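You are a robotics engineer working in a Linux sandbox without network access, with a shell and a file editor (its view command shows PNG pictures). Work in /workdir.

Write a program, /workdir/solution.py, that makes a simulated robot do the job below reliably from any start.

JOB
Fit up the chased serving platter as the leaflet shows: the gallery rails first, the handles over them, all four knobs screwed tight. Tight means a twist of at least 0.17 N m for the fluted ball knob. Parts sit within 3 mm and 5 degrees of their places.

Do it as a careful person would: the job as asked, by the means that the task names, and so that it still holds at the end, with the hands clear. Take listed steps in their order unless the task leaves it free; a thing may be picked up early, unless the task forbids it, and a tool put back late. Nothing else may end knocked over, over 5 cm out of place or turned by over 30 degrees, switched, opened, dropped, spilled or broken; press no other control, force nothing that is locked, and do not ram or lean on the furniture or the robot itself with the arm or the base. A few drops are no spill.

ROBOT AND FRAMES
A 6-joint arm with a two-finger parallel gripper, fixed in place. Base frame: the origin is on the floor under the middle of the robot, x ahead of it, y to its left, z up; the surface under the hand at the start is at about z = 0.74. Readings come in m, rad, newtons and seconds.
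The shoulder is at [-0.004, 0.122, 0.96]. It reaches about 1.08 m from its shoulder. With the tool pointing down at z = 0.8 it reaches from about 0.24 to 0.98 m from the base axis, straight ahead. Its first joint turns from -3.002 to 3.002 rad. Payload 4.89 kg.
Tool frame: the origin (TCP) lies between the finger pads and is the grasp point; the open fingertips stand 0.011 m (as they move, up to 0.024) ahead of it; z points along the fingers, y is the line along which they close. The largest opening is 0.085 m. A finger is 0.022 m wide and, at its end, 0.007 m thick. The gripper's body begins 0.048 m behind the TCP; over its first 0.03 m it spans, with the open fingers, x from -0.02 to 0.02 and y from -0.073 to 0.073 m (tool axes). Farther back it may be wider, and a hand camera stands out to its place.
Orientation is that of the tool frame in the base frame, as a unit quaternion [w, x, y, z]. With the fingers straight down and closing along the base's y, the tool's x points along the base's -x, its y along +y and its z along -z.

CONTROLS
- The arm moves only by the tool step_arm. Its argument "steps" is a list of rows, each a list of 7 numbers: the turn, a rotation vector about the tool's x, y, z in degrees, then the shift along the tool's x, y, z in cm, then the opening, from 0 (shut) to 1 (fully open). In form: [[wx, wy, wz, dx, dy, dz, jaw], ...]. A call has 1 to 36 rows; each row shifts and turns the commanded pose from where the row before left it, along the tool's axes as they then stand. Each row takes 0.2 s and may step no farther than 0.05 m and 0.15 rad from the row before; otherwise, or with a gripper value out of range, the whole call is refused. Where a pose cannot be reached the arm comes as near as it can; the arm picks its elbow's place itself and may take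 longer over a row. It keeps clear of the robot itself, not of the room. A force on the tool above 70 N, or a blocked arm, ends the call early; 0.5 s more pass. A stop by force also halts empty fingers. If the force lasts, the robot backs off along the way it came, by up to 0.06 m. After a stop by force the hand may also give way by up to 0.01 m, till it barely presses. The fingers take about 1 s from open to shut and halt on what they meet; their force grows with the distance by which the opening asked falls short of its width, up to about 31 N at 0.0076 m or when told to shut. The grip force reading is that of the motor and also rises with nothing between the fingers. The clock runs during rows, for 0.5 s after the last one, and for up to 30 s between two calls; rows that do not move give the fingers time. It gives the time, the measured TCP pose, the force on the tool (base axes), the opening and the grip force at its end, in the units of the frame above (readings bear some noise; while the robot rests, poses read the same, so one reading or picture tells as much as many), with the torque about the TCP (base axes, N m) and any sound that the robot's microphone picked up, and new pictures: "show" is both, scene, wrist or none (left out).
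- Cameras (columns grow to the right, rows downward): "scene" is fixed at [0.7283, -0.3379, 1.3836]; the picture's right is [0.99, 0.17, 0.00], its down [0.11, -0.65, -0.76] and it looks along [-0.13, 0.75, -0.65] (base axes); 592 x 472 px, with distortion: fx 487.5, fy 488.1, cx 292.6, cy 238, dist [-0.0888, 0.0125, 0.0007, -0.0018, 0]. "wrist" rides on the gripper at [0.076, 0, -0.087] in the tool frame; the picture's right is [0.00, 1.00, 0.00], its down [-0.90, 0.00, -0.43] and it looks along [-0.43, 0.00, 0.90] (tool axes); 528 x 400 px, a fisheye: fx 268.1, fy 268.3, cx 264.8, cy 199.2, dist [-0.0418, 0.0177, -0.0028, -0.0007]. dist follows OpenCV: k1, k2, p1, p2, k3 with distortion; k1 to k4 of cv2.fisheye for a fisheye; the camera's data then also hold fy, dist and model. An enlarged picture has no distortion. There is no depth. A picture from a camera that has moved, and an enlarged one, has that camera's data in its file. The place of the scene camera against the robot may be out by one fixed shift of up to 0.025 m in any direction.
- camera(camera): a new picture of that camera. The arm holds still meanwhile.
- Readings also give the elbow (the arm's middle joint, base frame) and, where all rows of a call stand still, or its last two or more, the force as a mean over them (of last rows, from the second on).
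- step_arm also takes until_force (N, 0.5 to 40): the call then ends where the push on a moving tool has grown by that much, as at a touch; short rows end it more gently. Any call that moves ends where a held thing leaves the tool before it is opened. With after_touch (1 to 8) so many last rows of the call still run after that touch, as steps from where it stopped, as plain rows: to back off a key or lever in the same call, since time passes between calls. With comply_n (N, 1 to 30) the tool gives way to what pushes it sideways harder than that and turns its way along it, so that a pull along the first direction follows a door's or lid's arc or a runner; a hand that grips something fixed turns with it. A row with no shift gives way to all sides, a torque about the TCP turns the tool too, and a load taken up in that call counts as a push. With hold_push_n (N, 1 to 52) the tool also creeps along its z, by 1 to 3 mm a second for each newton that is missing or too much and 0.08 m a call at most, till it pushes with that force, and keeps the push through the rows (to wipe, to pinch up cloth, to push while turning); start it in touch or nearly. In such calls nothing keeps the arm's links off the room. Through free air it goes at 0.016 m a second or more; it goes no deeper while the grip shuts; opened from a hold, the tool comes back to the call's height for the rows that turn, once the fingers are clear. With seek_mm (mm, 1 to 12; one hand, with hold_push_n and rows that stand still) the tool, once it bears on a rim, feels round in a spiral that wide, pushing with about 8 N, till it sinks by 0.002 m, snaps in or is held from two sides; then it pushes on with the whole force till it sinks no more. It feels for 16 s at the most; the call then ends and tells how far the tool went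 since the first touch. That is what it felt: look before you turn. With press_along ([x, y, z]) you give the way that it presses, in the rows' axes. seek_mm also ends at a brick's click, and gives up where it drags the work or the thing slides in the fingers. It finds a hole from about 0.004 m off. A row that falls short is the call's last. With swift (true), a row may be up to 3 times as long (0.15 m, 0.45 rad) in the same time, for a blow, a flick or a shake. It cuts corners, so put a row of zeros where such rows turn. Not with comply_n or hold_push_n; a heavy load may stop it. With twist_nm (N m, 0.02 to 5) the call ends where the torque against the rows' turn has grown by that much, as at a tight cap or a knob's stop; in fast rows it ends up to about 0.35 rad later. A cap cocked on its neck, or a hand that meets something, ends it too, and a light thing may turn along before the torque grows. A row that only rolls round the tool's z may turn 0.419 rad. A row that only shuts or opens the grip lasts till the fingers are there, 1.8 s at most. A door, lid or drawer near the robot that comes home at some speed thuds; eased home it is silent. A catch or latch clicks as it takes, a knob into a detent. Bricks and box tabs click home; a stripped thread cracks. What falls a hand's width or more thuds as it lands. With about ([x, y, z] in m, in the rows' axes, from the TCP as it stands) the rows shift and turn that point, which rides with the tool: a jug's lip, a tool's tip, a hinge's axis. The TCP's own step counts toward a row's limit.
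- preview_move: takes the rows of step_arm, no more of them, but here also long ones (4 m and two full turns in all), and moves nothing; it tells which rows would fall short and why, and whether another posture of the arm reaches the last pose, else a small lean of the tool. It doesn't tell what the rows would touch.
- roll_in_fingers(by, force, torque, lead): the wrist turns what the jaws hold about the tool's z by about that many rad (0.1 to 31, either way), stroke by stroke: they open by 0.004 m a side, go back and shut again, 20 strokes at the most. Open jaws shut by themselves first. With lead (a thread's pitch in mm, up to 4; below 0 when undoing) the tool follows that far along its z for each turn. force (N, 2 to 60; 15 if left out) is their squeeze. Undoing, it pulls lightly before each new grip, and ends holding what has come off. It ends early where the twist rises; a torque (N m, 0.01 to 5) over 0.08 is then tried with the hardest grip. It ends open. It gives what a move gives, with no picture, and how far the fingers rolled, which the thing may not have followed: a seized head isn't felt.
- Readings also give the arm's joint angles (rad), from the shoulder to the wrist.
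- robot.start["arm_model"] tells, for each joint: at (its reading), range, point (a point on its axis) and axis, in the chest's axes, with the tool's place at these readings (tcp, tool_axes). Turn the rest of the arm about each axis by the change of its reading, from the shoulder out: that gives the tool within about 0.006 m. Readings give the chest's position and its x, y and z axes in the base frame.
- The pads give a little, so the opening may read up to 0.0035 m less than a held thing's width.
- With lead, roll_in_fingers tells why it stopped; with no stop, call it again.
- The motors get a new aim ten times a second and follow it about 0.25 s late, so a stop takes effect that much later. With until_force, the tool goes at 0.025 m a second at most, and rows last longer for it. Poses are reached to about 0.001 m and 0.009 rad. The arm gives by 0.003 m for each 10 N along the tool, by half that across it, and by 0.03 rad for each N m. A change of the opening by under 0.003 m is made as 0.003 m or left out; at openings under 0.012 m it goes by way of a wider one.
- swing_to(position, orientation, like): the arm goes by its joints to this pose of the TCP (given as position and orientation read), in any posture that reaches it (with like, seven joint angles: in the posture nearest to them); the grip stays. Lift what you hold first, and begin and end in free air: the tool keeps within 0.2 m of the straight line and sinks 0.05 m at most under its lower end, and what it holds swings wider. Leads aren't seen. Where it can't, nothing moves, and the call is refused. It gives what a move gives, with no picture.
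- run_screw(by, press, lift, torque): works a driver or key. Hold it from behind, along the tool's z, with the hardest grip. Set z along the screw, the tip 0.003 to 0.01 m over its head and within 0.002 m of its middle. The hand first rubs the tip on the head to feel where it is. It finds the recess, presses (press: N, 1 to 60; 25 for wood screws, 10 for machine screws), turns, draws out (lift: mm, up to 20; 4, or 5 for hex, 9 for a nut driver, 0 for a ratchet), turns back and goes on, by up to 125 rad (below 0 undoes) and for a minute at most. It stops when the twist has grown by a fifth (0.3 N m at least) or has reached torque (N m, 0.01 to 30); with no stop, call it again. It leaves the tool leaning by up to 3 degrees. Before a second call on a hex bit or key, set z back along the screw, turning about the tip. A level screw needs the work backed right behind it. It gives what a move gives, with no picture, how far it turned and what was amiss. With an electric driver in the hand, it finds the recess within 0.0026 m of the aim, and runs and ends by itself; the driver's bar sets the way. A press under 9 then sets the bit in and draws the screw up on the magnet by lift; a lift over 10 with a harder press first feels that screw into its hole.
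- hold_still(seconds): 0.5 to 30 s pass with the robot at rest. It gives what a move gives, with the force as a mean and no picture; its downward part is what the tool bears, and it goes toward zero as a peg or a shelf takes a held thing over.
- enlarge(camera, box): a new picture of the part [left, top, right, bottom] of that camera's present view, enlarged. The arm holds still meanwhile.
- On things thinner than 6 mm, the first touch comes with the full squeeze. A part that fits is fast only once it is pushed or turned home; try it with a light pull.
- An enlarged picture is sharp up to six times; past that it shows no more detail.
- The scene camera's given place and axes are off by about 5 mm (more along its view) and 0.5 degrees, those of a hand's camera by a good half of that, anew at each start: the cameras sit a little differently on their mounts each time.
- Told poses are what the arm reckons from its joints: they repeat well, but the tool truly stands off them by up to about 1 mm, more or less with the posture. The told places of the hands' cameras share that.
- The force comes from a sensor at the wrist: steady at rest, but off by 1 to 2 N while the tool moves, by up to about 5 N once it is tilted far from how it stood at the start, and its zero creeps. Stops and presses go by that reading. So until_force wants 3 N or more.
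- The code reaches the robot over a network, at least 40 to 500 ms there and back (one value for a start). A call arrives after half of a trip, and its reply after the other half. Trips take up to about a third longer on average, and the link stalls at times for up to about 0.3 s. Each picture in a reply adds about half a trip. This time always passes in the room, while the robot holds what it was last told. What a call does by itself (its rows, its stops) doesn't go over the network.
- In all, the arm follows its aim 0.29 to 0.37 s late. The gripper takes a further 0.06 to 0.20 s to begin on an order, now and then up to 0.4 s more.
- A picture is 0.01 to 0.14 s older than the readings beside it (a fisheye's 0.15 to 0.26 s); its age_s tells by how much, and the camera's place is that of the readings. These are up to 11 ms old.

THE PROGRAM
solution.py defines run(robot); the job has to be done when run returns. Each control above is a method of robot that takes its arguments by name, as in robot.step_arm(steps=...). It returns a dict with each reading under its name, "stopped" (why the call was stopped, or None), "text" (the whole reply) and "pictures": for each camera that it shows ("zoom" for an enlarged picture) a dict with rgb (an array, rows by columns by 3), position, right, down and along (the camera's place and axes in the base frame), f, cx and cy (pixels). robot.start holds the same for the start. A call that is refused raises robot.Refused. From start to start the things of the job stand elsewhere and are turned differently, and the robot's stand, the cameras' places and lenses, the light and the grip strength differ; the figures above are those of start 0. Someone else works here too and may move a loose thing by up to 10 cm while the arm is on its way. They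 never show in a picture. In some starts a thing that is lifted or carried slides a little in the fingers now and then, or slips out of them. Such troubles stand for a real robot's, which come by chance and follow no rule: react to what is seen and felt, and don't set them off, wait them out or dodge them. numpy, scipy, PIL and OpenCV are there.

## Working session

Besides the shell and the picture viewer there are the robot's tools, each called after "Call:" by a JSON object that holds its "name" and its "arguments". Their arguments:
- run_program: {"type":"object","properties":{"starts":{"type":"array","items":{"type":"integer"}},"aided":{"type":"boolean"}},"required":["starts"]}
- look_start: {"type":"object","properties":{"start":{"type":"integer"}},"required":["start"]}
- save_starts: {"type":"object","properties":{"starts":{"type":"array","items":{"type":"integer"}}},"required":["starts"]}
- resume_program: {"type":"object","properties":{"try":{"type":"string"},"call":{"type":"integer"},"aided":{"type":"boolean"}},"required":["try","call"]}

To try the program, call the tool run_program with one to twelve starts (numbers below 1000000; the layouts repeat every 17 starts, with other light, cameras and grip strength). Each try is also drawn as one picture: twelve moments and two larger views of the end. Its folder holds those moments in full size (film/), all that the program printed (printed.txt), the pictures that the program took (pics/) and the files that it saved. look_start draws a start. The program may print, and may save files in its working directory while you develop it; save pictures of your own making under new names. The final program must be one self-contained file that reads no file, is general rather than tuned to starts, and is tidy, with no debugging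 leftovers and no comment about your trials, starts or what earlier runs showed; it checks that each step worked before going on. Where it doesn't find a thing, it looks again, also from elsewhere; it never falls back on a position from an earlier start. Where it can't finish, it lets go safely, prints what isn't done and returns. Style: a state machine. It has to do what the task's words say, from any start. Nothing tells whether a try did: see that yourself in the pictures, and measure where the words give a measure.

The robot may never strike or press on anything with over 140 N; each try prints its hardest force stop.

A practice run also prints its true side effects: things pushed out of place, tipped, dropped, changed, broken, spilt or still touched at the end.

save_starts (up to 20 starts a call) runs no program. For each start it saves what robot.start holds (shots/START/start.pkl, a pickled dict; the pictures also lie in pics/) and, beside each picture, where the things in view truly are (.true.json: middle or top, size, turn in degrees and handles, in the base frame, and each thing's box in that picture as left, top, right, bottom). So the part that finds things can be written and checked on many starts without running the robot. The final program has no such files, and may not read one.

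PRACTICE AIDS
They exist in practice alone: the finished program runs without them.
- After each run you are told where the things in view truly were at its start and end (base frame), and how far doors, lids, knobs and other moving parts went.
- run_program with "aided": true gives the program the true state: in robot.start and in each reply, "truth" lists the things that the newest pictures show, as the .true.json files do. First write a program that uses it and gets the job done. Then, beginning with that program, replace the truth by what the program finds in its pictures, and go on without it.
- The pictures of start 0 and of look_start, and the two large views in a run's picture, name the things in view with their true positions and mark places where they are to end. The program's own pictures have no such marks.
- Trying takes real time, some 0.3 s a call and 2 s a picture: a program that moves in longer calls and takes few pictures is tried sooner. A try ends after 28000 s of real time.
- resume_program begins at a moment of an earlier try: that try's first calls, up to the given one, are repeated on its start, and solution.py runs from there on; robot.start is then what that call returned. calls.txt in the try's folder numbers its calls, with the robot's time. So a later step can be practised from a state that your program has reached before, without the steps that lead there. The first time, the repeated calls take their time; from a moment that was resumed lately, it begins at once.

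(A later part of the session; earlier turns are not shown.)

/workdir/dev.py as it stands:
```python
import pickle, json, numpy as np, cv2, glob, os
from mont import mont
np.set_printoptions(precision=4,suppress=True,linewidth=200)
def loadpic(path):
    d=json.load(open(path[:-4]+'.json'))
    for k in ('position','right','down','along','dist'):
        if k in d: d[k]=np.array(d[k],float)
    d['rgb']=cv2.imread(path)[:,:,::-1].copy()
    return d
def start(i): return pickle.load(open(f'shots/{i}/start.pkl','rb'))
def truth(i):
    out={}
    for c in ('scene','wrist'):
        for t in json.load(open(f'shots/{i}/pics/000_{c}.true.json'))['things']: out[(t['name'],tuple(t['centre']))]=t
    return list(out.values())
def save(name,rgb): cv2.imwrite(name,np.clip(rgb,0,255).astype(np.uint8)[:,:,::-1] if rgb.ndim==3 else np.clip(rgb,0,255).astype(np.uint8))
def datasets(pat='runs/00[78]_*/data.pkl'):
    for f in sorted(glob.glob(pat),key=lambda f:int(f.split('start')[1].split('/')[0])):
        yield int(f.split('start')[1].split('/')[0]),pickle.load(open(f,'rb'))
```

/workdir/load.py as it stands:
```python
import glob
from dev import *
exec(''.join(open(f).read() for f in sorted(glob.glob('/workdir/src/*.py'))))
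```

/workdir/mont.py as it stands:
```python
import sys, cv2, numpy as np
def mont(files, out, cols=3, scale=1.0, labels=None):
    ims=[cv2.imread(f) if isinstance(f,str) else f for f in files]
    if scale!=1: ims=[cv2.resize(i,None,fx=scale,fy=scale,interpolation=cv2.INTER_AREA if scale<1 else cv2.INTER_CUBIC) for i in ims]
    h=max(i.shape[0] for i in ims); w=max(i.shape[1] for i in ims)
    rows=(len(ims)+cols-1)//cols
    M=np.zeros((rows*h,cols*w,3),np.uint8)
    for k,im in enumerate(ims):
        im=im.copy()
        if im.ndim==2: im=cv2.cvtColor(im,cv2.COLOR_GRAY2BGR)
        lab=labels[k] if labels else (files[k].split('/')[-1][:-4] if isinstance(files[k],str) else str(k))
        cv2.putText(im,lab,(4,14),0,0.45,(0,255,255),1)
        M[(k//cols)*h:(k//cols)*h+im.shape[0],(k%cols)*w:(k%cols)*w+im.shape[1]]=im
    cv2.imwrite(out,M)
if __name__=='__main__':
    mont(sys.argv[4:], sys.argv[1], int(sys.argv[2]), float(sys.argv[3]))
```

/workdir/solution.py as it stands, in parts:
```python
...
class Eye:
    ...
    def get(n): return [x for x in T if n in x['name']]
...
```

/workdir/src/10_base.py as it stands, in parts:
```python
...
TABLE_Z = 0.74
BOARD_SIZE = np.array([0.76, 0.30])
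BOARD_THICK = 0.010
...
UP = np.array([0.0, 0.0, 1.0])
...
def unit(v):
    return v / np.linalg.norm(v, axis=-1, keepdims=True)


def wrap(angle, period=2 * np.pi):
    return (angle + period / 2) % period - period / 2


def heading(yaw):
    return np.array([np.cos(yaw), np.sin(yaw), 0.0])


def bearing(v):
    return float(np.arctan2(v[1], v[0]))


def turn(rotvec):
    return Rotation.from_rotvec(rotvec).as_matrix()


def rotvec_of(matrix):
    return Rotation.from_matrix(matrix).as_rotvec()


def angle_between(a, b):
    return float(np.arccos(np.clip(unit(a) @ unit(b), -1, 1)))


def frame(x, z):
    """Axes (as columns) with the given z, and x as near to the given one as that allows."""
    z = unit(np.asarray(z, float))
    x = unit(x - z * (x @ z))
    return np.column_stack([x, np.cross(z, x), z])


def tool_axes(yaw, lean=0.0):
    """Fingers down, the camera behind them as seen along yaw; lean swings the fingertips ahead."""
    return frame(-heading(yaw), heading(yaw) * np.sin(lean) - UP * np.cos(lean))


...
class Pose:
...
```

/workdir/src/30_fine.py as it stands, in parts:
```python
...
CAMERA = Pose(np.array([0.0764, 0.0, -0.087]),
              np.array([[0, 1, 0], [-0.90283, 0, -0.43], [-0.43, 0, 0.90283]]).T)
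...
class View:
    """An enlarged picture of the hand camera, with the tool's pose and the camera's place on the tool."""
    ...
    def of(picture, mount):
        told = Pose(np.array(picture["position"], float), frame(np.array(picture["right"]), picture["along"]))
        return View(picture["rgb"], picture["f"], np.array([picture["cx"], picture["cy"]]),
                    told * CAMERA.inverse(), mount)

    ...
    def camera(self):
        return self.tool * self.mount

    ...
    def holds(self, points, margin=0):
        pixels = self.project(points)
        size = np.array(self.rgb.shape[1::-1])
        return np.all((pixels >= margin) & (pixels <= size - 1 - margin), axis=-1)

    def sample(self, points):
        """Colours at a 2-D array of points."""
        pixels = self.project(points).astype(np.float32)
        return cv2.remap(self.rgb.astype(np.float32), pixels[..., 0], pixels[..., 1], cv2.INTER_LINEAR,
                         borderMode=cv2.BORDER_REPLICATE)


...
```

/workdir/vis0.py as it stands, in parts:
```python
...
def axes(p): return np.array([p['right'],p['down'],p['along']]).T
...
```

View /workdir/tmp/a.png

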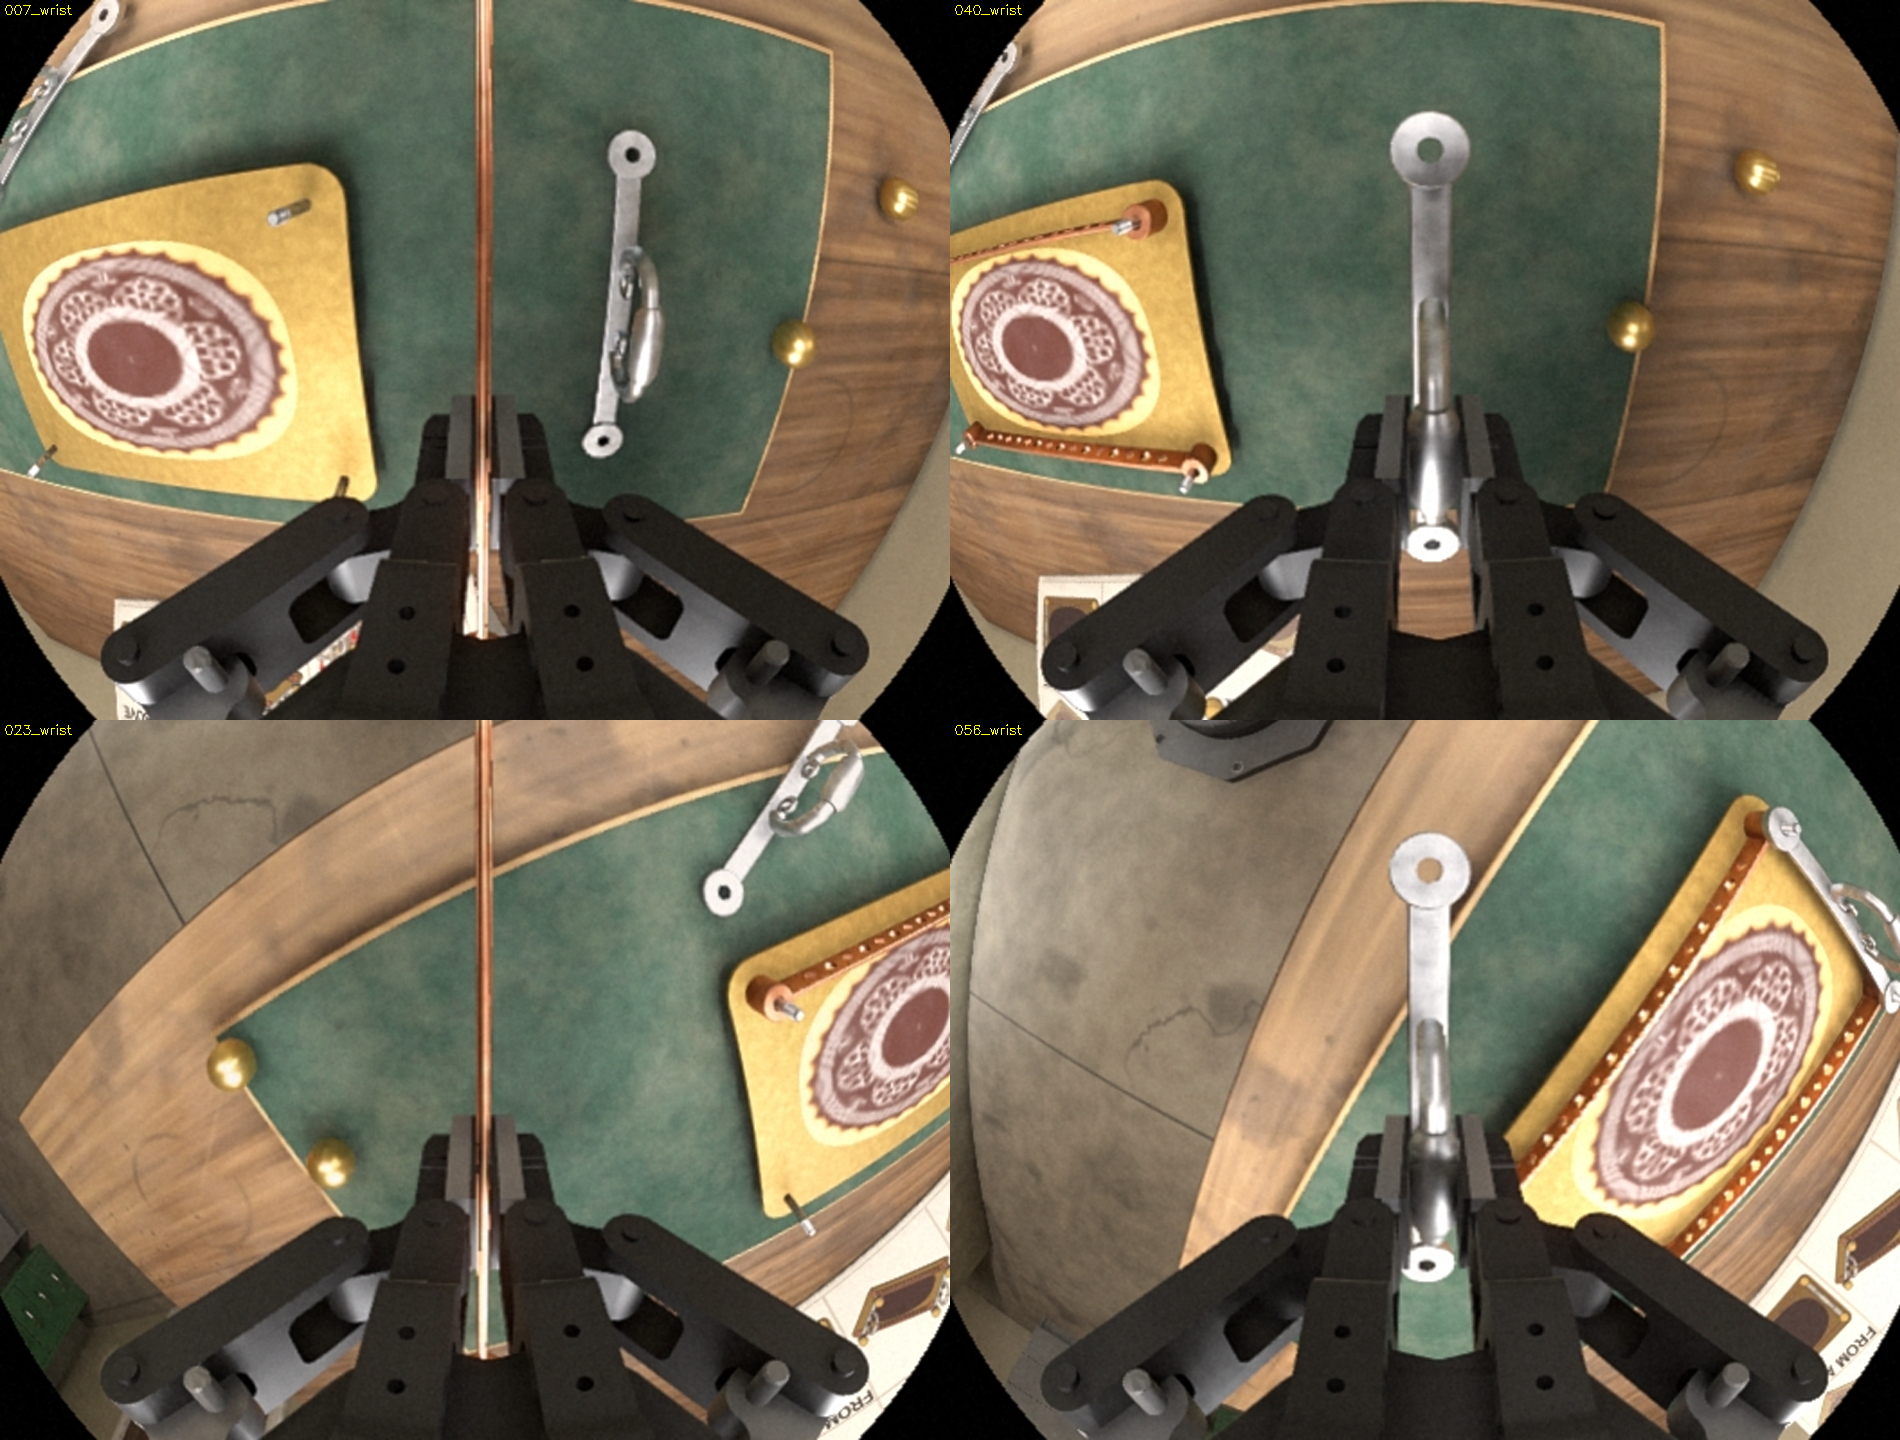

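```bash
cd /workdir
cat > src/40_robot.py <<'EOF'


# ---------------------------------------------------------------- the robot

MAX_OPENING = 0.085
HAND_LENGTH = 0.242             # from the wrist's middle to the TCP
WRIST_LINK = 0.0997
SIDE_OFFSET = 0.133             # of the wrist from the arm's plane
STRETCH = (0.30, 0.812)         # how near and how far the wrist may be from the shoulder
ROLL_LIMIT = 2.85


class Trouble(Exception):
    """A step did not work out."""


def swing_of(z):
    """The shortest turn that takes straight down to z, as a rotation vector."""
    return unit(np.cross(-UP, z) + 1e-12) * angle_between(-UP, z)


class Arm:
    """Moves the tool and keeps the newest reading."""

    def __init__(self, robot):
        self.robot = robot
        self.shoulder = np.add(robot.start["chest position"], robot.start["arm_model"]["point"][0])
        self.opening = min(robot.start["width"], MAX_OPENING)
        self.take(robot.start)

    def take(self, reading, aim=None):
        """Note a reading. The next rows count from aim if the tool is there, else from where it is."""
        self.reading = reading
        self.pose = Pose(np.array(reading["position"]), Rotation.from_quat(np.roll(reading["orientation"], -1)).as_matrix())
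        self.aim = aim if aim and not reading["stopped"] and self.pose.near(aim, 0.0012, 0.009) else self.pose

    def plane_of(self, tool):
        """The wrist from the shoulder, and the bearing of the arm's plane, for a pose of the tool."""
        wrist = tool.p - HAND_LENGTH * tool.R[:, 2] - self.shoulder
        return wrist, bearing(wrist) - np.arcsin(min(1.0, SIDE_OFFSET / np.hypot(*wrist[:2])))

    def roll_of(self, tool):
        """How far the hand is rolled from the middle of its range."""
        upright = turn(-swing_of(tool.R[:, 2])) @ tool.R
        return wrap(bearing(-upright[:, 0]) - self.plane_of(tool)[1])

    def reaches(self, tool):
        wrist, plane = self.plane_of(tool)
        side = heading(plane + np.pi / 2)
        stretch = np.linalg.norm(wrist - SIDE_OFFSET * side - WRIST_LINK * unit(np.cross(tool.R[:, 2], side)))
        return STRETCH[0] < stretch < STRETCH[1] and abs(self.roll_of(tool)) < ROLL_LIMIT

    def path(self, start, goal, step):
        """Poses along a straight line, with the hand rolling the way that its range allows."""
        ends = np.array([[*pose.p, *swing_of(pose.R[:, 2]), self.plane_of(pose)[1] + self.roll_of(pose)]
                         for pose in (start, goal)])
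        way = ends[1] - ends[0]
        count = max(np.linalg.norm(way[:3]) / step, (np.linalg.norm(way[3:6]) + abs(way[6])) / 0.13, 1)
        return [Pose(x[:3], turn(x[3:6]) @ tool_axes(x[6])) for x in np.linspace(*ends, int(np.ceil(count)) + 1)[1:]]

    def drive(self, goals, step, **options):
        """Run through the goals. False if a force or a limit of the arm ended the move."""
        poses = [self.aim]
        for goal in goals:
            poses += self.path(poses[-1], goal, step)
        rows = [[*np.degrees(rotvec_of(a.R.T @ b.R)), *100 * a.local(b.p), self.opening / MAX_OPENING]
                for a, b in zip(poses, poses[1:])]
        for first in range(0, len(rows), 36):
            steps = np.array(rows[first:first + 36]).tolist()
            aim = poses[first + len(steps)]
            self.take(self.robot.step_arm(steps=steps, **options), aim)
            if self.reading["stopped"] or not self.pose.near(aim, 0.006, 0.05):
                return False
        return True

    def move(self, *goals, step=0.035):
        """Go through free air, and come to rest."""
        if not self.drive([*goals, goals[-1]], step):
            raise Trouble(self.reading["stopped"] or "the arm fell short of its goal")

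    def settle(self, goal):
        """Go to a pose as exactly as the arm can."""
        for _ in range(3):
            self.move(goal, step=0.015)
            if self.aim is not self.pose:
                return

    def feel(self, goal, force, step=0.002):
        """Go slowly toward the goal. True if the tool touched something on the way."""
        return not self.drive([goal], step, until_force=force)

    def grip(self, opening):
        """Open or shut the fingers. Gives the width at which they end."""
        self.opening = opening
        self.drive([self.aim], 1.0)
        return self.reading["width"]


class Camera:
    """Takes enlarged pictures with the hand camera."""

    def __init__(self, robot, arm):
        self.robot, self.arm, self.mount = robot, arm, CAMERA
        self.lens = robot.start["pictures"]["wrist"]

    def look(self, point, half):
        """A view of all that lies within about half of the point."""
        lens, local = self.lens, (self.arm.pose * self.mount).local(point)
        off = angle_between(local, UP)
        pixel = unit(local[:2]) * lens["f"] * off * np.polyval([*lens["dist"][::-1], 1], off ** 2) + [lens["cx"], lens["cy"]]
        size = np.array(lens["rgb"].shape[1::-1])
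        half = np.clip(lens["f"] * np.arctan(half / np.linalg.norm(local)), 44, size.min() / 2)
        pixel = np.clip(pixel, half, size - half)
        reply = self.robot.enlarge(camera="wrist", box=[int(c) for c in (*pixel - half, *pixel + half)])
        return View.of(reply["pictures"]["zoom"], self.mount)


class Bench:
    """The felt board, and the room about it in which the arm may work. Its x points away from the robot."""

    def __init__(self, arm, board):
        self.arm, self.board = arm, board
        self.yaw = bearing(board.R[:, 0])

    def allows(self, tool):
        wrist = self.board.local(tool.p - HAND_LENGTH * tool.R[:, 2])
        return self.arm.reaches(tool) and abs(wrist[1]) < BOARD_SIZE[1] / 2 + 0.05

    def leaned(self, tool, pivot, most=0.6):
        """The tool's pose, swung about the pivot by as little as it takes to be allowed. None if nothing does."""
        outward = unit((pivot - self.arm.shoulder) * [1, 1, 0])
        endward = self.board.R[:, 1] * np.sign(self.board.local(pivot)[1])
        for lean in np.arange(0, most, 0.03):
            for way in (outward, unit(outward + endward), endward):
                swung = tool.swung(lean * np.cross(way, UP), pivot)
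                if self.allows(swung):
                    return swung
        return None
EOF
python3 - <<'EOF'
import re
s=open('/workdir/src/10_base.py').read()
s=s.replace("BOARD_SIZE = np.array([0.76, 0.30])","BOARD_SIZE = np.array([0.30, 0.76])")
s+='''
    def swung(self, rotvec, pivot):
        return Pose(pivot + turn(rotvec) @ (self.p - pivot), turn(rotvec) @ self.R)

    def near(self, other, distance, angle):
        return (np.linalg.norm(self.p - other.p) <= distance
                and np.linalg.norm(rotvec_of(self.R.T @ other.R)) <= angle)
'''
open('/workdir/src/10_base.py','w').write(s)
s=open('/workdir/src/30_fine.py').read()
open('/workdir/src/30_fine.py','w').write("\n\n"+s.lstrip())
EOF
cat > src/36_coarse.py <<'EOF'


def find_board(picture):
    """The felt board's pose from the scene camera, or None."""
    x, y = np.meshgrid(np.arange(-0.2, 1.2, 0.005), np.arange(-1.2, 1.2, 0.005))
    points = np.dstack([x, y, 0 * x + TABLE_Z + BOARD_THICK])
    local = Pose(picture["position"], frame(picture["right"], picture["along"])).local(points)
    flat = local[..., :2] / np.maximum(local[..., 2:], 1e-3)
    square = np.minimum((flat ** 2).sum(-1, keepdims=True), 1.2)
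    flat *= 1 + picture["dist"][0] * square + picture["dist"][1] * square ** 2
    pixels = (flat * picture["f"] + [picture["cx"], picture["cy"]]).astype(np.float32)
    rgb = cv2.remap(cv2.GaussianBlur(picture["rgb"], (0, 0), 1), pixels, None, cv2.INTER_LINEAR).astype(float)
    green = (rgb[..., 1] > 1.03 * rgb[..., ::2].max(-1) + 1) & (np.hypot(x, y) < 1.2)
    green = cv2.morphologyEx(green.astype(np.uint8), cv2.MORPH_OPEN, np.ones((3, 3)))
    if not green.any():
        return None
    _, labels = cv2.connectedComponents(cv2.dilate(green, np.ones((45, 45))))
    felt = (green > 0) & (labels == np.bincount(labels[green > 0]).argmax())
    middle, (width, length), angle = cv2.minAreaRect(points[felt][:, :2].astype(np.float32))
    across = np.radians(angle + (0 if width < length else 90))
    yaw = bearing(middle) + wrap(across - bearing(middle), np.pi)
    return Pose(np.array([*middle, TABLE_Z + BOARD_THICK]), frame(heading(yaw), UP))
EOF
cat > build.py <<'EOF'
import glob,sys
s=''.join(open(f).read() for f in sorted(glob.glob('/workdir/src/*.py')))
for t in sys.argv[1:]: s+='\n\n'+open(t).read()
open('/workdir/solution.py','w').write(s)
compile(s,'solution.py','exec'); print(len(s.splitlines()),'lines')
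EOF
python3 - <<'EOF'
from load import *
for i in range(17):
    s=start(i); b=find_board(s['pictures']['scene'])
    T=truth(i); B=[t for t in T if 'board' in t['name']]
    L=[t for t in T if 'leaflet' in t['name']]
    q=np.array([b.local(t['centre'])[:2] for t in T if any(k in t['name'] for k in ('rail','handle','knob'))])
    P=[t for t in T if 'platter' in t['name']][0]
    print(i,b.p[:2],'%.1f'%np.degrees(bearing(b.R[:,0])),b.local(B[0]['centre'])[:2].round(3) if B else '', 'parts',q.min(0).round(2),q.max(0).round(2),'plat',b.local(P['centre'])[:2].round(2),'start',b.local(s['position']).round(2),[(b.local(l['centre']).round(2),l['size']) for l in L])
EOF
```

```text
0 [0.6389 0.3211] 42.8 [-0.019 -0.021] parts [-0.16 -0.28] [0.05 0.42] plat [0.05 0.04] start [-0.07  0.14  0.28] []
1 [0.5807 0.3398] 43.2 [ 0.    -0.003] parts [-0.14 -0.4 ] [0.15 0.37] plat [0.08 0.02] start [-0.09 -0.02  0.26] []
2 [0.6356 0.2723] 47.0 [ 0.008 -0.018] parts [-0.13 -0.41] [0.12 0.42] plat [ 0.07 -0.  ] start [-0.16 -0.13  0.29] []
3 [0.6772 0.3463] 43.1 [-0.011  0.015] parts [-0.15 -0.35] [0.   0.45] plat [0.01 0.02] start [-0.22 -0.01  0.33] []
4 [0.6307 0.4216] 43.3  parts [-0.11 -0.38] [0.15 0.36] plat [ 0.03 -0.02] start [-0.29  0.38  0.28] []
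5 [0.5481 0.294 ] 45.4  parts [-0.11 -0.36] [0.13 0.38] plat [0.05 0.  ] start [-0.06  0.32  0.33] []
6 [0.6289 0.2876] 46.7 [-0.021  0.009] parts [-0.14 -0.32] [0.11 0.36] plat [0.07 0.06] start [-0.15 -0.13  0.26] []
7 [0.5918 0.4198] 49.9 [-0.02   0.001] parts [-0.14 -0.37] [0.08 0.33] plat [0.03 0.01] start [-0.25 -0.14  0.28] []
8 [ 0.5529 -0.3313] -48.4 [-0.024 -0.01 ] parts [-0.16 -0.37] [0.1  0.25] plat [ 0.06 -0.02] start [-0.08 -0.24  0.29] []
9 [0.6101 0.4791] 43.1  parts [-0.15 -0.33] [0.09 0.37] plat [0.01 0.01] start [-0.32  0.22  0.31] []
10 [0.5367 0.3692] 47.0 [0.018 0.005] parts [-0.17 -0.36] [0.09 0.38] plat [ 0.09 -0.07] start [-0.14 -0.16  0.28] []
11 [0.6462 0.5151] 41.7  parts [-0.13 -0.28] [0.13 0.36] plat [ 0.01 -0.01] start [-0.39  0.35  0.25] []
12 [0.5652 0.4752] 44.6  parts [-0.16 -0.4 ] [0.12 0.31] plat [ 0.06 -0.  ] start [-0.32 -0.38  0.3 ] []
13 [0.4914 0.3595] 46.8 [-0.014 -0.002] parts [-0.15 -0.45] [0.07 0.35] plat [ 0.08 -0.05] start [-0.22 -0.27  0.24] []
14 [0.5613 0.504 ] 42.3 [-0.002 -0.021] parts [-0.15 -0.42] [0.1  0.31] plat [ 0.03 -0.02] start [-0.2   0.05  0.3 ] []
15 [0.6089 0.2333] 41.1  parts [-0.13 -0.43] [0.12 0.34] plat [0.09 0.02] start [-0.38 -0.28  0.26] []
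16 [0.5999 0.4859] 46.9  parts [-0.13 -0.38] [0.12 0.35] plat [ 0.05 -0.  ] start [-0.35 -0.34  0.32] []
```

```bash
cd /workdir && cat > rec.py <<'EOF'
import pickle, traceback
np.set_printoptions(precision=4,suppress=True,linewidth=200)
class Rec:
    def __init__(s,r): s.r=r; s.start=r.start; s.Refused=r.Refused; s.log=[('start',{},s.strip(r.start))]
    def strip(s,d): return dict(d,pictures={c:{k:v for k,v in p.items() if k!='rgb'} for c,p in (d.get('pictures') or {}).items()})
    def __getattr__(s,n):
        def f(**k):
            r=getattr(s.r,n)(**k); s.log.append((n,k,s.strip(r))); return r
        return f
_run=run
def run(robot):
    r=Rec(robot)
    try: _run(r)
    except Exception: print(traceback.format_exc()[-900:])
    finally: pickle.dump(r.log,open('log.pkl','wb'))
EOF
cat > tail_survey.py <<'EOF'
def run(robot):
    arm=Arm(robot); cam=Camera(robot,arm); bench=Bench(arm,find_board(robot.start['pictures']['scene'])); B=bench.board
    here=B.local(arm.pose.p)
    arm.move(Pose(B.at([-0.1,0,here[2]]),arm.pose.R))
    for t,ss in ((-0.11,(-0.39,-0.13,0.13,0.39)),(0.13,(0.39,0.13,-0.13,-0.39))):
        for s in ss:
            target=B.at([t,s,0]); axes=tool_axes(bench.yaw)
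            eye=target+0.33*UP-0.04*heading(bench.yaw)
            tool=bench.leaned(Pose(eye-axes@CAMERA.p,axes),target)
            try: arm.move(tool)
            except Trouble as e: print(t,s,e,B.local(arm.pose.p),B.local(tool.p))
            cam.look(target,0.17)
EOF
python3 build.py tail_survey.py rec.py
```

```text
556 lines
```

Call:
{"name": "run_program", "arguments": {"starts": [34,35,36,37,38,42,44,45,46,47,48,49], "aided": true}}

```text
start 34: the program ran to its end; ended at 24 s after 17 calls; force stops 0; side effects: none; picture: runs/009_start34/film.png
truly, at the start (base frame, m): chased serving platter middle [0.643, 0.383, 0.77], turned 36.0 degrees; pierced gallery rail middle [0.506, 0.436, 0.759], turned 43.0 degrees; arched scroll handle middle [0.462, 0.483, 0.775], turned -47.0 degrees; pierced gallery rail middle [0.63, 0.09, 0.759], turned 135.0 degrees; arched scroll handle middle [0.864, 0.148, 0.775], turned -27.0 degrees; fluted ball knob middle [0.289, 0.574, 0.752], turned 3.0 degrees; fluted ball knob middle [0.441, 0.609, 0.762], turned 59.0 degrees; fluted ball knob middle [0.769, 0.182, 0.762], turned -48.0 degrees; fluted ball knob middle [0.736, 0.113, 0.762], turned -36.0 degrees; green felt board middle [0.639, 0.293, 0.745], turned -47.0 degrees
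truly, at the end (base frame, m): chased serving platter middle [0.643, 0.383, 0.77], turned 36.0 degrees; pierced gallery rail middle [0.506, 0.436, 0.759], turned 43.0 degrees; arched scroll handle middle [0.462, 0.483, 0.775], turned -47.0 degrees; pierced gallery rail middle [0.63, 0.09, 0.759], turned 135.0 degrees; arched scroll handle middle [0.864, 0.148, 0.775], turned -27.0 degrees; fluted ball knob middle [0.769, 0.182, 0.762], turned -48.0 degrees; fluted ball knob middle [0.736, 0.113, 0.762], turned -36.0 degrees

start 35: the program ran to its end; ended at 28 s after 17 calls; force stops 0; side effects: none; picture: runs/009_start35/film.png
truly, at the start (base frame, m): chased serving platter middle [0.628, 0.409, 0.77], turned -145.0 degrees; pierced gallery rail middle [0.45, 0.481, 0.759], turned 43.0 degrees; arched scroll handle middle [0.405, 0.528, 0.775], turned -47.0 degrees; pierced gallery rail middle [0.7, 0.178, 0.759], turned -146.0 degrees; arched scroll handle middle [0.79, -0.006, 0.765], turned -47.0 degrees; fluted ball knob middle [0.373, 0.653, 0.762], turned -175.0 degrees; fluted ball knob middle [0.378, 0.353, 0.762], turned -150.0 degrees; fluted ball knob middle [0.845, 0.277, 0.762], turned 66.0 degrees; fluted ball knob middle [0.593, 0.156, 0.762], turned 126.0 degrees; green felt board middle [0.583, 0.338, 0.745], turned -47.0 degrees
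truly, at the end (base frame, m): chased serving platter middle [0.628, 0.409, 0.77], turned -145.0 degrees; pierced gallery rail middle [0.45, 0.481, 0.759], turned 43.0 degrees; arched scroll handle middle [0.405, 0.528, 0.775], turned -47.0 degrees; pierced gallery rail middle [0.7, 0.178, 0.759], turned -146.0 degrees; arched scroll handle middle [0.79, -0.006, 0.765], turned -47.0 degrees; fluted ball knob middle [0.373, 0.653, 0.762], turned -175.0 degrees; fluted ball knob middle [0.378, 0.353, 0.762], turned -150.0 degrees; fluted ball knob middle [0.845, 0.277, 0.762], turned 66.0 degrees; fluted ball knob middle [0.593, 0.156, 0.762], turned 126.0 degrees; leaflet middle [0.872, 0.574, 0.873], turned -39.0 degrees

start 36: the program ran to its end; ended at 27 s after 17 calls; force stops 0; side effects: none; picture: runs/009_start36/film.png
truly, at the start (base frame, m): chased serving platter middle [0.682, 0.321, 0.77], turned -147.0 degrees; pierced gallery rail middle [0.511, 0.399, 0.759], turned 47.0 degrees; arched scroll handle middle [0.399, 0.471, 0.775], turned -49.0 degrees; pierced gallery rail middle [0.575, 0.147, 0.759], turned -41.0 degrees; arched scroll handle middle [0.953, 0.014, 0.774], turned 47.0 degrees; fluted ball knob middle [0.304, 0.401, 0.762], turned -113.0 degrees; fluted ball knob middle [0.404, 0.645, 0.752], turned -130.0 degrees; fluted ball knob middle [1.006, 0.091, 0.762], turned 71.0 degrees; fluted ball knob middle [0.959, 0.104, 0.762], turned 54.0 degrees
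truly, at the end (base frame, m): chased serving platter middle [0.682, 0.321, 0.77], turned -147.0 degrees; pierced gallery rail middle [0.511, 0.399, 0.759], turned 47.0 degrees; arched scroll handle middle [0.399, 0.471, 0.775], turned -49.0 degrees; pierced gallery rail middle [0.575, 0.147, 0.759], turned -41.0 degrees; arched scroll handle middle [0.953, 0.014, 0.774], turned 47.0 degrees; fluted ball knob middle [0.304, 0.401, 0.762], turned -113.0 degrees; fluted ball knob middle [0.404, 0.645, 0.752], turned -130.0 degrees; fluted ball knob middle [1.006, 0.091, 0.762], turned 71.0 degrees; fluted ball knob middle [0.959, 0.104, 0.762], turned 54.0 degrees; leaflet middle [0.883, 0.517, 0.873], turned -42.0 degrees

start 37: the program ran to its end; ended at 27 s after 17 calls; force stops 0; side effects: none; picture: runs/009_start37/film.png
truly, at the start (base frame, m): chased serving platter middle [0.674, 0.364, 0.775], turned -47.0 degrees; pierced gallery rail middle [0.526, 0.492, 0.759], turned 43.0 degrees; arched scroll handle middle [0.481, 0.539, 0.775], turned -47.0 degrees; pierced gallery rail middle [0.768, 0.106, 0.759], turned -163.0 degrees; arched scroll handle middle [0.6, 0.212, 0.775], turned 74.0 degrees; fluted ball knob middle [0.303, 0.617, 0.752], turned 39.0 degrees; fluted ball knob middle [0.419, 0.625, 0.762], turned 53.0 degrees; fluted ball knob middle [0.817, -0.008, 0.762], turned 23.0 degrees; fluted ball knob middle [0.858, 0.052, 0.762], turned -103.0 degrees; green felt board middle [0.659, 0.35, 0.745], turned -47.0 degrees
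truly, at the end (base frame, m): chased serving platter middle [0.674, 0.364, 0.775], turned -47.0 degrees; pierced gallery rail middle [0.526, 0.492, 0.759], turned 43.0 degrees; arched scroll handle middle [0.481, 0.539, 0.775], turned -47.0 degrees; pierced gallery rail middle [0.768, 0.106, 0.759], turned -163.0 degrees; arched scroll handle middle [0.6, 0.212, 0.775], turned 74.0 degrees; fluted ball knob middle [0.303, 0.617, 0.752], turned 39.0 degrees; fluted ball knob middle [0.419, 0.625, 0.762], turned 53.0 degrees; fluted ball knob middle [0.817, -0.008, 0.762], turned 23.0 degrees; fluted ball knob middle [0.858, 0.052, 0.762], turned -103.0 degrees; green felt board middle [0.659, 0.35, 0.745], turned -47.0 degrees

start 38: the program ran to its end; ended at 31 s after 17 calls; force stops 0; side effects: none; picture: runs/009_start38/film.png
truly, at the start (base frame, m): chased serving platter middle [0.665, 0.428, 0.775], turned -47.0 degrees; pierced gallery rail middle [0.542, 0.566, 0.759], turned -147.0 degrees; arched scroll handle middle [0.473, 0.605, 0.775], turned -47.0 degrees; pierced gallery rail middle [0.896, 0.354, 0.759], turned -45.0 degrees; arched scroll handle middle [0.917, 0.163, 0.775], turned 41.0 degrees; fluted ball knob middle [0.477, 0.681, 0.762], turned 140.0 degrees; fluted ball knob middle [0.39, 0.691, 0.762], turned -64.0 degrees; fluted ball knob middle [0.774, 0.239, 0.762], turned 101.0 degrees; fluted ball knob middle [0.65, 0.245, 0.762], turned 13.0 degrees
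truly, at the end (base frame, m): chased serving platter middle [0.665, 0.428, 0.775], turned -47.0 degrees; pierced gallery rail middle [0.542, 0.566, 0.759], turned -147.0 degrees; arched scroll handle middle [0.473, 0.605, 0.775], turned -47.0 degrees; pierced gallery rail middle [0.896, 0.354, 0.759], turned -45.0 degrees; arched scroll handle middle [0.917, 0.163, 0.775], turned 41.0 degrees; fluted ball knob middle [0.477, 0.681, 0.762], turned 140.0 degrees; fluted ball knob middle [0.39, 0.691, 0.762], turned -64.0 degrees; fluted ball knob middle [0.774, 0.239, 0.762], turned 101.0 degrees; fluted ball knob middle [0.65, 0.245, 0.762], turned 13.0 degrees

start 42: the program ran to its end; ended at 29 s after 17 calls; force stops 0; side effects: none; picture: runs/009_start42/film.png
truly, at the start (base frame, m): chased serving platter middle [0.582, -0.388, 0.775], turned 21.0 degrees; pierced gallery rail middle [0.677, -0.192, 0.759], turned -49.0 degrees; arched scroll handle middle [0.726, -0.15, 0.775], turned -139.0 degrees; pierced gallery rail middle [0.334, -0.431, 0.759], turned 130.0 degrees; arched scroll handle middle [0.235, -0.526, 0.775], turned 140.0 degrees; fluted ball knob middle [0.554, -0.118, 0.762], turned 92.0 degrees; fluted ball knob middle [0.571, -0.185, 0.762], turned -41.0 degrees; fluted ball knob middle [0.38, -0.283, 0.762], turned -46.0 degrees; fluted ball knob middle [0.347, -0.653, 0.762], turned 108.0 degrees
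truly, at the end (base frame, m): chased serving platter middle [0.582, -0.388, 0.775], turned 21.0 degrees; pierced gallery rail middle [0.677, -0.192, 0.759], turned -49.0 degrees; arched scroll handle middle [0.726, -0.15, 0.775], turned -139.0 degrees; pierced gallery rail middle [0.334, -0.431, 0.759], turned 130.0 degrees; arched scroll handle middle [0.235, -0.526, 0.775], turned 140.0 degrees; fluted ball knob middle [0.554, -0.118, 0.762], turned 92.0 degrees; fluted ball knob middle [0.571, -0.185, 0.762], turned -41.0 degrees; fluted ball knob middle [0.38, -0.283, 0.762], turned -46.0 degrees; fluted ball knob middle [0.347, -0.653, 0.762], turned 108.0 degrees; leaflet middle [0.748, -0.626, 0.873], turned -144.0 degrees

start 44: the program ran to its end; ended at 31 s after 17 calls; force stops 0; side effects: none; picture: runs/009_start44/film.png
truly, at the start (base frame, m): chased serving platter middle [0.646, 0.389, 0.77], turned 50.0 degrees; pierced gallery rail middle [0.384, 0.286, 0.749], turned -39.0 degrees; arched scroll handle middle [0.356, 0.564, 0.775], turned -43.0 degrees; pierced gallery rail middle [0.703, 0.265, 0.759], turned 47.0 degrees; arched scroll handle middle [0.735, 0.208, 0.775], turned -43.0 degrees; fluted ball knob middle [0.232, 0.602, 0.762], turned -34.0 degrees; fluted ball knob middle [0.514, 0.51, 0.762], turned -85.0 degrees; fluted ball knob middle [0.729, 0.047, 0.762], turned 88.0 degrees; fluted ball knob middle [0.669, 0.102, 0.762], turned 100.0 degrees; green felt board middle [0.545, 0.386, 0.745], turned -43.0 degrees
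truly, at the end (base frame, m): chased serving platter middle [0.646, 0.389, 0.77], turned 50.0 degrees; pierced gallery rail middle [0.384, 0.286, 0.749], turned -39.0 degrees; arched scroll handle middle [0.356, 0.564, 0.775], turned -43.0 degrees; pierced gallery rail middle [0.703, 0.265, 0.759], turned 47.0 degrees; arched scroll handle middle [0.735, 0.208, 0.775], turned -43.0 degrees; fluted ball knob middle [0.232, 0.602, 0.762], turned -34.0 degrees; fluted ball knob middle [0.514, 0.51, 0.762], turned -85.0 degrees; fluted ball knob middle [0.729, 0.047, 0.762], turned 88.0 degrees; fluted ball knob middle [0.669, 0.102, 0.762], turned 100.0 degrees; leaflet middle [0.861, 0.591, 0.873], turned -51.0 degrees

start 45: the program ran to its end; ended at 28 s after 17 calls; force stops 0; side effects: none; picture: runs/009_start45/film.png
truly, at the start (base frame, m): chased serving platter middle [0.661, 0.513, 0.775], turned -48.0 degrees; pierced gallery rail middle [0.516, 0.645, 0.759], turned 42.0 degrees; arched scroll handle middle [0.445, 0.689, 0.775], turned -48.0 degrees; pierced gallery rail middle [0.777, 0.355, 0.759], turned 42.0 degrees; arched scroll handle middle [0.777, 0.293, 0.775], turned 138.0 degrees; fluted ball knob middle [0.463, 0.526, 0.762], turned 142.0 degrees; fluted ball knob middle [0.457, 0.829, 0.762], turned -35.0 degrees; fluted ball knob middle [0.883, 0.353, 0.762], turned 91.0 degrees; fluted ball knob middle [0.825, 0.512, 0.762], turned 114.0 degrees
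truly, at the end (base frame, m): chased serving platter middle [0.661, 0.513, 0.775], turned -48.0 degrees; pierced gallery rail middle [0.516, 0.645, 0.759], turned 42.0 degrees; arched scroll handle middle [0.445, 0.689, 0.775], turned -48.0 degrees; pierced gallery rail middle [0.777, 0.355, 0.759], turned 42.0 degrees; arched scroll handle middle [0.777, 0.293, 0.775], turned 138.0 degrees; fluted ball knob middle [0.463, 0.526, 0.762], turned 142.0 degrees; fluted ball knob middle [0.457, 0.829, 0.762], turned -35.0 degrees; fluted ball knob middle [0.883, 0.353, 0.762], turned 91.0 degrees; fluted ball knob middle [0.825, 0.512, 0.762], turned 114.0 degrees; leaflet middle [0.962, 0.643, 0.873], turned -50.0 degrees; green felt board middle [0.646, 0.5, 0.745], turned -48.0 degrees

start 46: the program ran to its end; ended at 25 s after 17 calls; force stops 0; side effects: none; picture: runs/009_start46/film.png
truly, at the start (base frame, m): chased serving platter middle [0.612, 0.515, 0.775], turned -23.0 degrees; pierced gallery rail middle [0.42, 0.598, 0.759], turned 45.0 degrees; arched scroll handle middle [0.344, 0.61, 0.775], turned 149.0 degrees; pierced gallery rail middle [0.546, 0.272, 0.759], turned -65.0 degrees; arched scroll handle middle [0.862, 0.348, 0.775], turned 104.0 degrees; fluted ball knob middle [0.433, 0.774, 0.762], turned -125.0 degrees; fluted ball knob middle [0.38, 0.483, 0.762], turned -126.0 degrees; fluted ball knob middle [0.797, 0.208, 0.762], turned -128.0 degrees; fluted ball knob middle [0.865, 0.211, 0.754], turned -70.0 degrees; green felt board middle [0.558, 0.46, 0.745], turned -45.0 degrees
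truly, at the end (base frame, m): chased serving platter middle [0.612, 0.515, 0.775], turned -23.0 degrees; pierced gallery rail middle [0.42, 0.598, 0.759], turned 45.0 degrees; arched scroll handle middle [0.344, 0.61, 0.775], turned 149.0 degrees; pierced gallery rail middle [0.546, 0.272, 0.759], turned -65.0 degrees; arched scroll handle middle [0.862, 0.348, 0.775], turned 104.0 degrees; fluted ball knob middle [0.433, 0.774, 0.762], turned -125.0 degrees; fluted ball knob middle [0.38, 0.483, 0.762], turned -126.0 degrees; fluted ball knob middle [0.797, 0.208, 0.762], turned -128.0 degrees; fluted ball knob middle [0.865, 0.211, 0.754], turned -70.0 degrees; leaflet middle [0.857, 0.65, 0.873], turned -40.0 degrees

start 47: the program ran to its end; ended at 26 s after 17 calls; force stops 0; side effects: none; picture: runs/009_start47/film.png
truly, at the start (base frame, m): chased serving platter middle [0.583, 0.377, 0.775], turned 113.0 degrees; pierced gallery rail middle [0.341, 0.482, 0.759], turned 47.0 degrees; arched scroll handle middle [0.294, 0.526, 0.775], turned -43.0 degrees; pierced gallery rail middle [0.371, 0.268, 0.759], turned 121.0 degrees; arched scroll handle middle [0.577, 0.086, 0.775], turned -159.0 degrees; fluted ball knob middle [0.145, 0.488, 0.762], turned 70.0 degrees; fluted ball knob middle [0.278, 0.641, 0.762], turned -52.0 degrees; fluted ball knob middle [0.861, 0.103, 0.752], turned 40.0 degrees; fluted ball knob middle [0.72, 0.026, 0.752], turned 76.0 degrees; green felt board middle [0.483, 0.348, 0.745], turned -43.0 degrees
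truly, at the end (base frame, m): chased serving platter middle [0.583, 0.377, 0.775], turned 113.0 degrees; pierced gallery rail middle [0.341, 0.482, 0.759], turned 47.0 degrees; arched scroll handle middle [0.294, 0.526, 0.775], turned -43.0 degrees; pierced gallery rail middle [0.371, 0.268, 0.759], turned 121.0 degrees; arched scroll handle middle [0.577, 0.086, 0.775], turned -159.0 degrees; fluted ball knob middle [0.145, 0.488, 0.762], turned 70.0 degrees; fluted ball knob middle [0.278, 0.641, 0.762], turned -52.0 degrees; fluted ball knob middle [0.861, 0.103, 0.752], turned 40.0 degrees; fluted ball knob middle [0.72, 0.026, 0.752], turned 76.0 degrees; leaflet middle [0.813, 0.565, 0.873], turned -43.0 degrees

start 48: the program ran to its end; ended at 33 s after 17 calls; force stops 0; side effects: none; picture: runs/009_start48/film.png
truly, at the start (base frame, m): chased serving platter middle [0.599, 0.513, 0.775], turned -134.0 degrees; pierced gallery rail middle [0.502, 0.657, 0.759], turned 45.0 degrees; arched scroll handle middle [0.325, 0.702, 0.775], turned 177.0 degrees; pierced gallery rail middle [0.518, 0.33, 0.759], turned 125.0 degrees; arched scroll handle middle [0.873, 0.31, 0.775], turned -55.0 degrees; fluted ball knob middle [0.426, 0.805, 0.762], turned -157.0 degrees; fluted ball knob middle [0.378, 0.517, 0.762], turned -19.0 degrees; fluted ball knob middle [0.621, 0.357, 0.762], turned -178.0 degrees; fluted ball knob middle [0.827, 0.183, 0.752], turned 113.0 degrees
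truly, at the end (base frame, m): chased serving platter middle [0.599, 0.513, 0.775], turned -134.0 degrees; pierced gallery rail middle [0.502, 0.657, 0.759], turned 45.0 degrees; arched scroll handle middle [0.325, 0.702, 0.775], turned 177.0 degrees; pierced gallery rail middle [0.518, 0.33, 0.759], turned 125.0 degrees; arched scroll handle middle [0.873, 0.31, 0.775], turned -55.0 degrees; fluted ball knob middle [0.426, 0.805, 0.762], turned -157.0 degrees; fluted ball knob middle [0.621, 0.357, 0.762], turned -178.0 degrees; fluted ball knob middle [0.827, 0.183, 0.752], turned 113.0 degrees; leaflet middle [0.876, 0.688, 0.873], turned -52.0 degrees

start 49: the program ran to its end; ended at 30 s after 17 calls; force stops 0; side effects: none; picture: runs/009_start49/film.png
truly, at the start (base frame, m): chased serving platter middle [0.664, 0.306, 0.775], turned -24.0 degrees; pierced gallery rail middle [0.481, 0.394, 0.759], turned 42.0 degrees; arched scroll handle middle [0.363, 0.469, 0.775], turned 43.0 degrees; pierced gallery rail middle [0.726, 0.095, 0.759], turned 42.0 degrees; arched scroll handle middle [0.747, -0.072, 0.775], turned 51.0 degrees; fluted ball knob middle [0.471, 0.552, 0.762], turned -67.0 degrees; fluted ball knob middle [0.423, 0.252, 0.762], turned -65.0 degrees; fluted ball knob middle [0.621, 0.05, 0.762], turned -45.0 degrees; fluted ball knob middle [0.981, -0.01, 0.752], turned 83.0 degrees
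truly, at the end (base frame, m): chased serving platter middle [0.664, 0.306, 0.775], turned -24.0 degrees; pierced gallery rail middle [0.481, 0.394, 0.759], turned 42.0 degrees; arched scroll handle middle [0.363, 0.469, 0.775], turned 43.0 degrees; pierced gallery rail middle [0.726, 0.095, 0.759], turned 42.0 degrees; arched scroll handle middle [0.747, -0.072, 0.775], turned 51.0 degrees; fluted ball knob middle [0.471, 0.552, 0.762], turned -67.0 degrees; fluted ball knob middle [0.423, 0.252, 0.762], turned -65.0 degrees; fluted ball knob middle [0.621, 0.05, 0.762], turned -45.0 degrees; fluted ball knob middle [0.981, -0.01, 0.752], turned 83.0 degrees; leaflet middle [0.876, 0.451, 0.873], turned -46.0 degrees
```

```bash
cd /workdir && cat >> dev.py <<'EOF'
def log(d):
    L=pickle.load(open(d+'/log.pkl','rb'))
    for i,(n,k,r) in enumerate(L):
        for c,p in r['pictures'].items():
            p['rgb']=cv2.imread('%s/pics/%03d_%s.png'%(d,i,c))[:,:,::-1].copy()
    return L
def runs(pat): return sorted(glob.glob('/workdir/runs/'+pat),key=lambda f:int(f.split('start')[1]))
def things(L,upto=None):
    out={}
    for n,k,r in L[:upto]:
        for t in r.get('truth') or []:
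            key=[q for q in out if q[0]==t['name'] and np.linalg.norm(np.subtract(q[1],t['centre']))<0.004]
            out[key[0] if key else (t['name'],tuple(t['centre']))]=t
    return list(out.values())
EOF
ls runs/009_start34/pics | head -30; cat > t3.py <<'EOF'
from load import *
ims=[]
for d in runs('009_*'):
    L=log(d); B=find_board(L[0][2]['pictures']['scene'])
    V=[View.of(r['pictures']['zoom'],CAMERA) for n,k,r in L if n=='enlarge']
    x,y=np.meshgrid(np.arange(0.33,-0.33,-0.0013),np.arange(0.58,-0.58,-0.0013),indexing='ij')
    pts=B.at(np.dstack([x,y,0*x+0.01]))
    best=np.full(x.shape,-1.0); out=np.zeros(x.shape+(3,))
    for v in V:
        w=np.where(v.holds(pts,2),unit(v.camera.p-pts)[...,2],-2); c=v.sample(pts); m=w>best; out[m]=c[m]; best=np.maximum(best,w)
    ims.append(out.astype(np.uint8)[:,:,::-1])
mont(ims[:6],'tmp/a.png',2); mont(ims[6:],'tmp/b.png',2)
EOF
python3 t3.py
```

```text
000_scene.json
000_scene.png
000_wrist.json
000_wrist.png
003_zoom.json
003_zoom.png
006_zoom.json
006_zoom.png
008_zoom.json
008_zoom.png
011_zoom.json
011_zoom.png
013_zoom.json
013_zoom.png
016_zoom.json
016_zoom.png
018_zoom.json
018_zoom.png
021_zoom.json
021_zoom.png[ WARN:0@0.279] global loadsave.cpp:275 findDecoder imread_('/workdir/runs/009_start34/pics/005_zoom.png'): can't open/read file: check file path/integrity
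Traceback (most recent call last):
  File "/workdir/t3.py", line 4, in <module>
    L=log(d); B=find_board(L[0][2]['pictures']['scene'])
  File "/workdir/dev.py", line 24, in log
    p['rgb']=cv2.imread('%s/pics/%03d_%s.png'%(d,i,c))[:,:,::-1].copy()
             ~~~~~~~~~~~~~~~~~~~~~~~~~~~~~~~~~~~~~~~~~^^^^^^^^^^
TypeError: 'NoneType' object is not subscriptable
```

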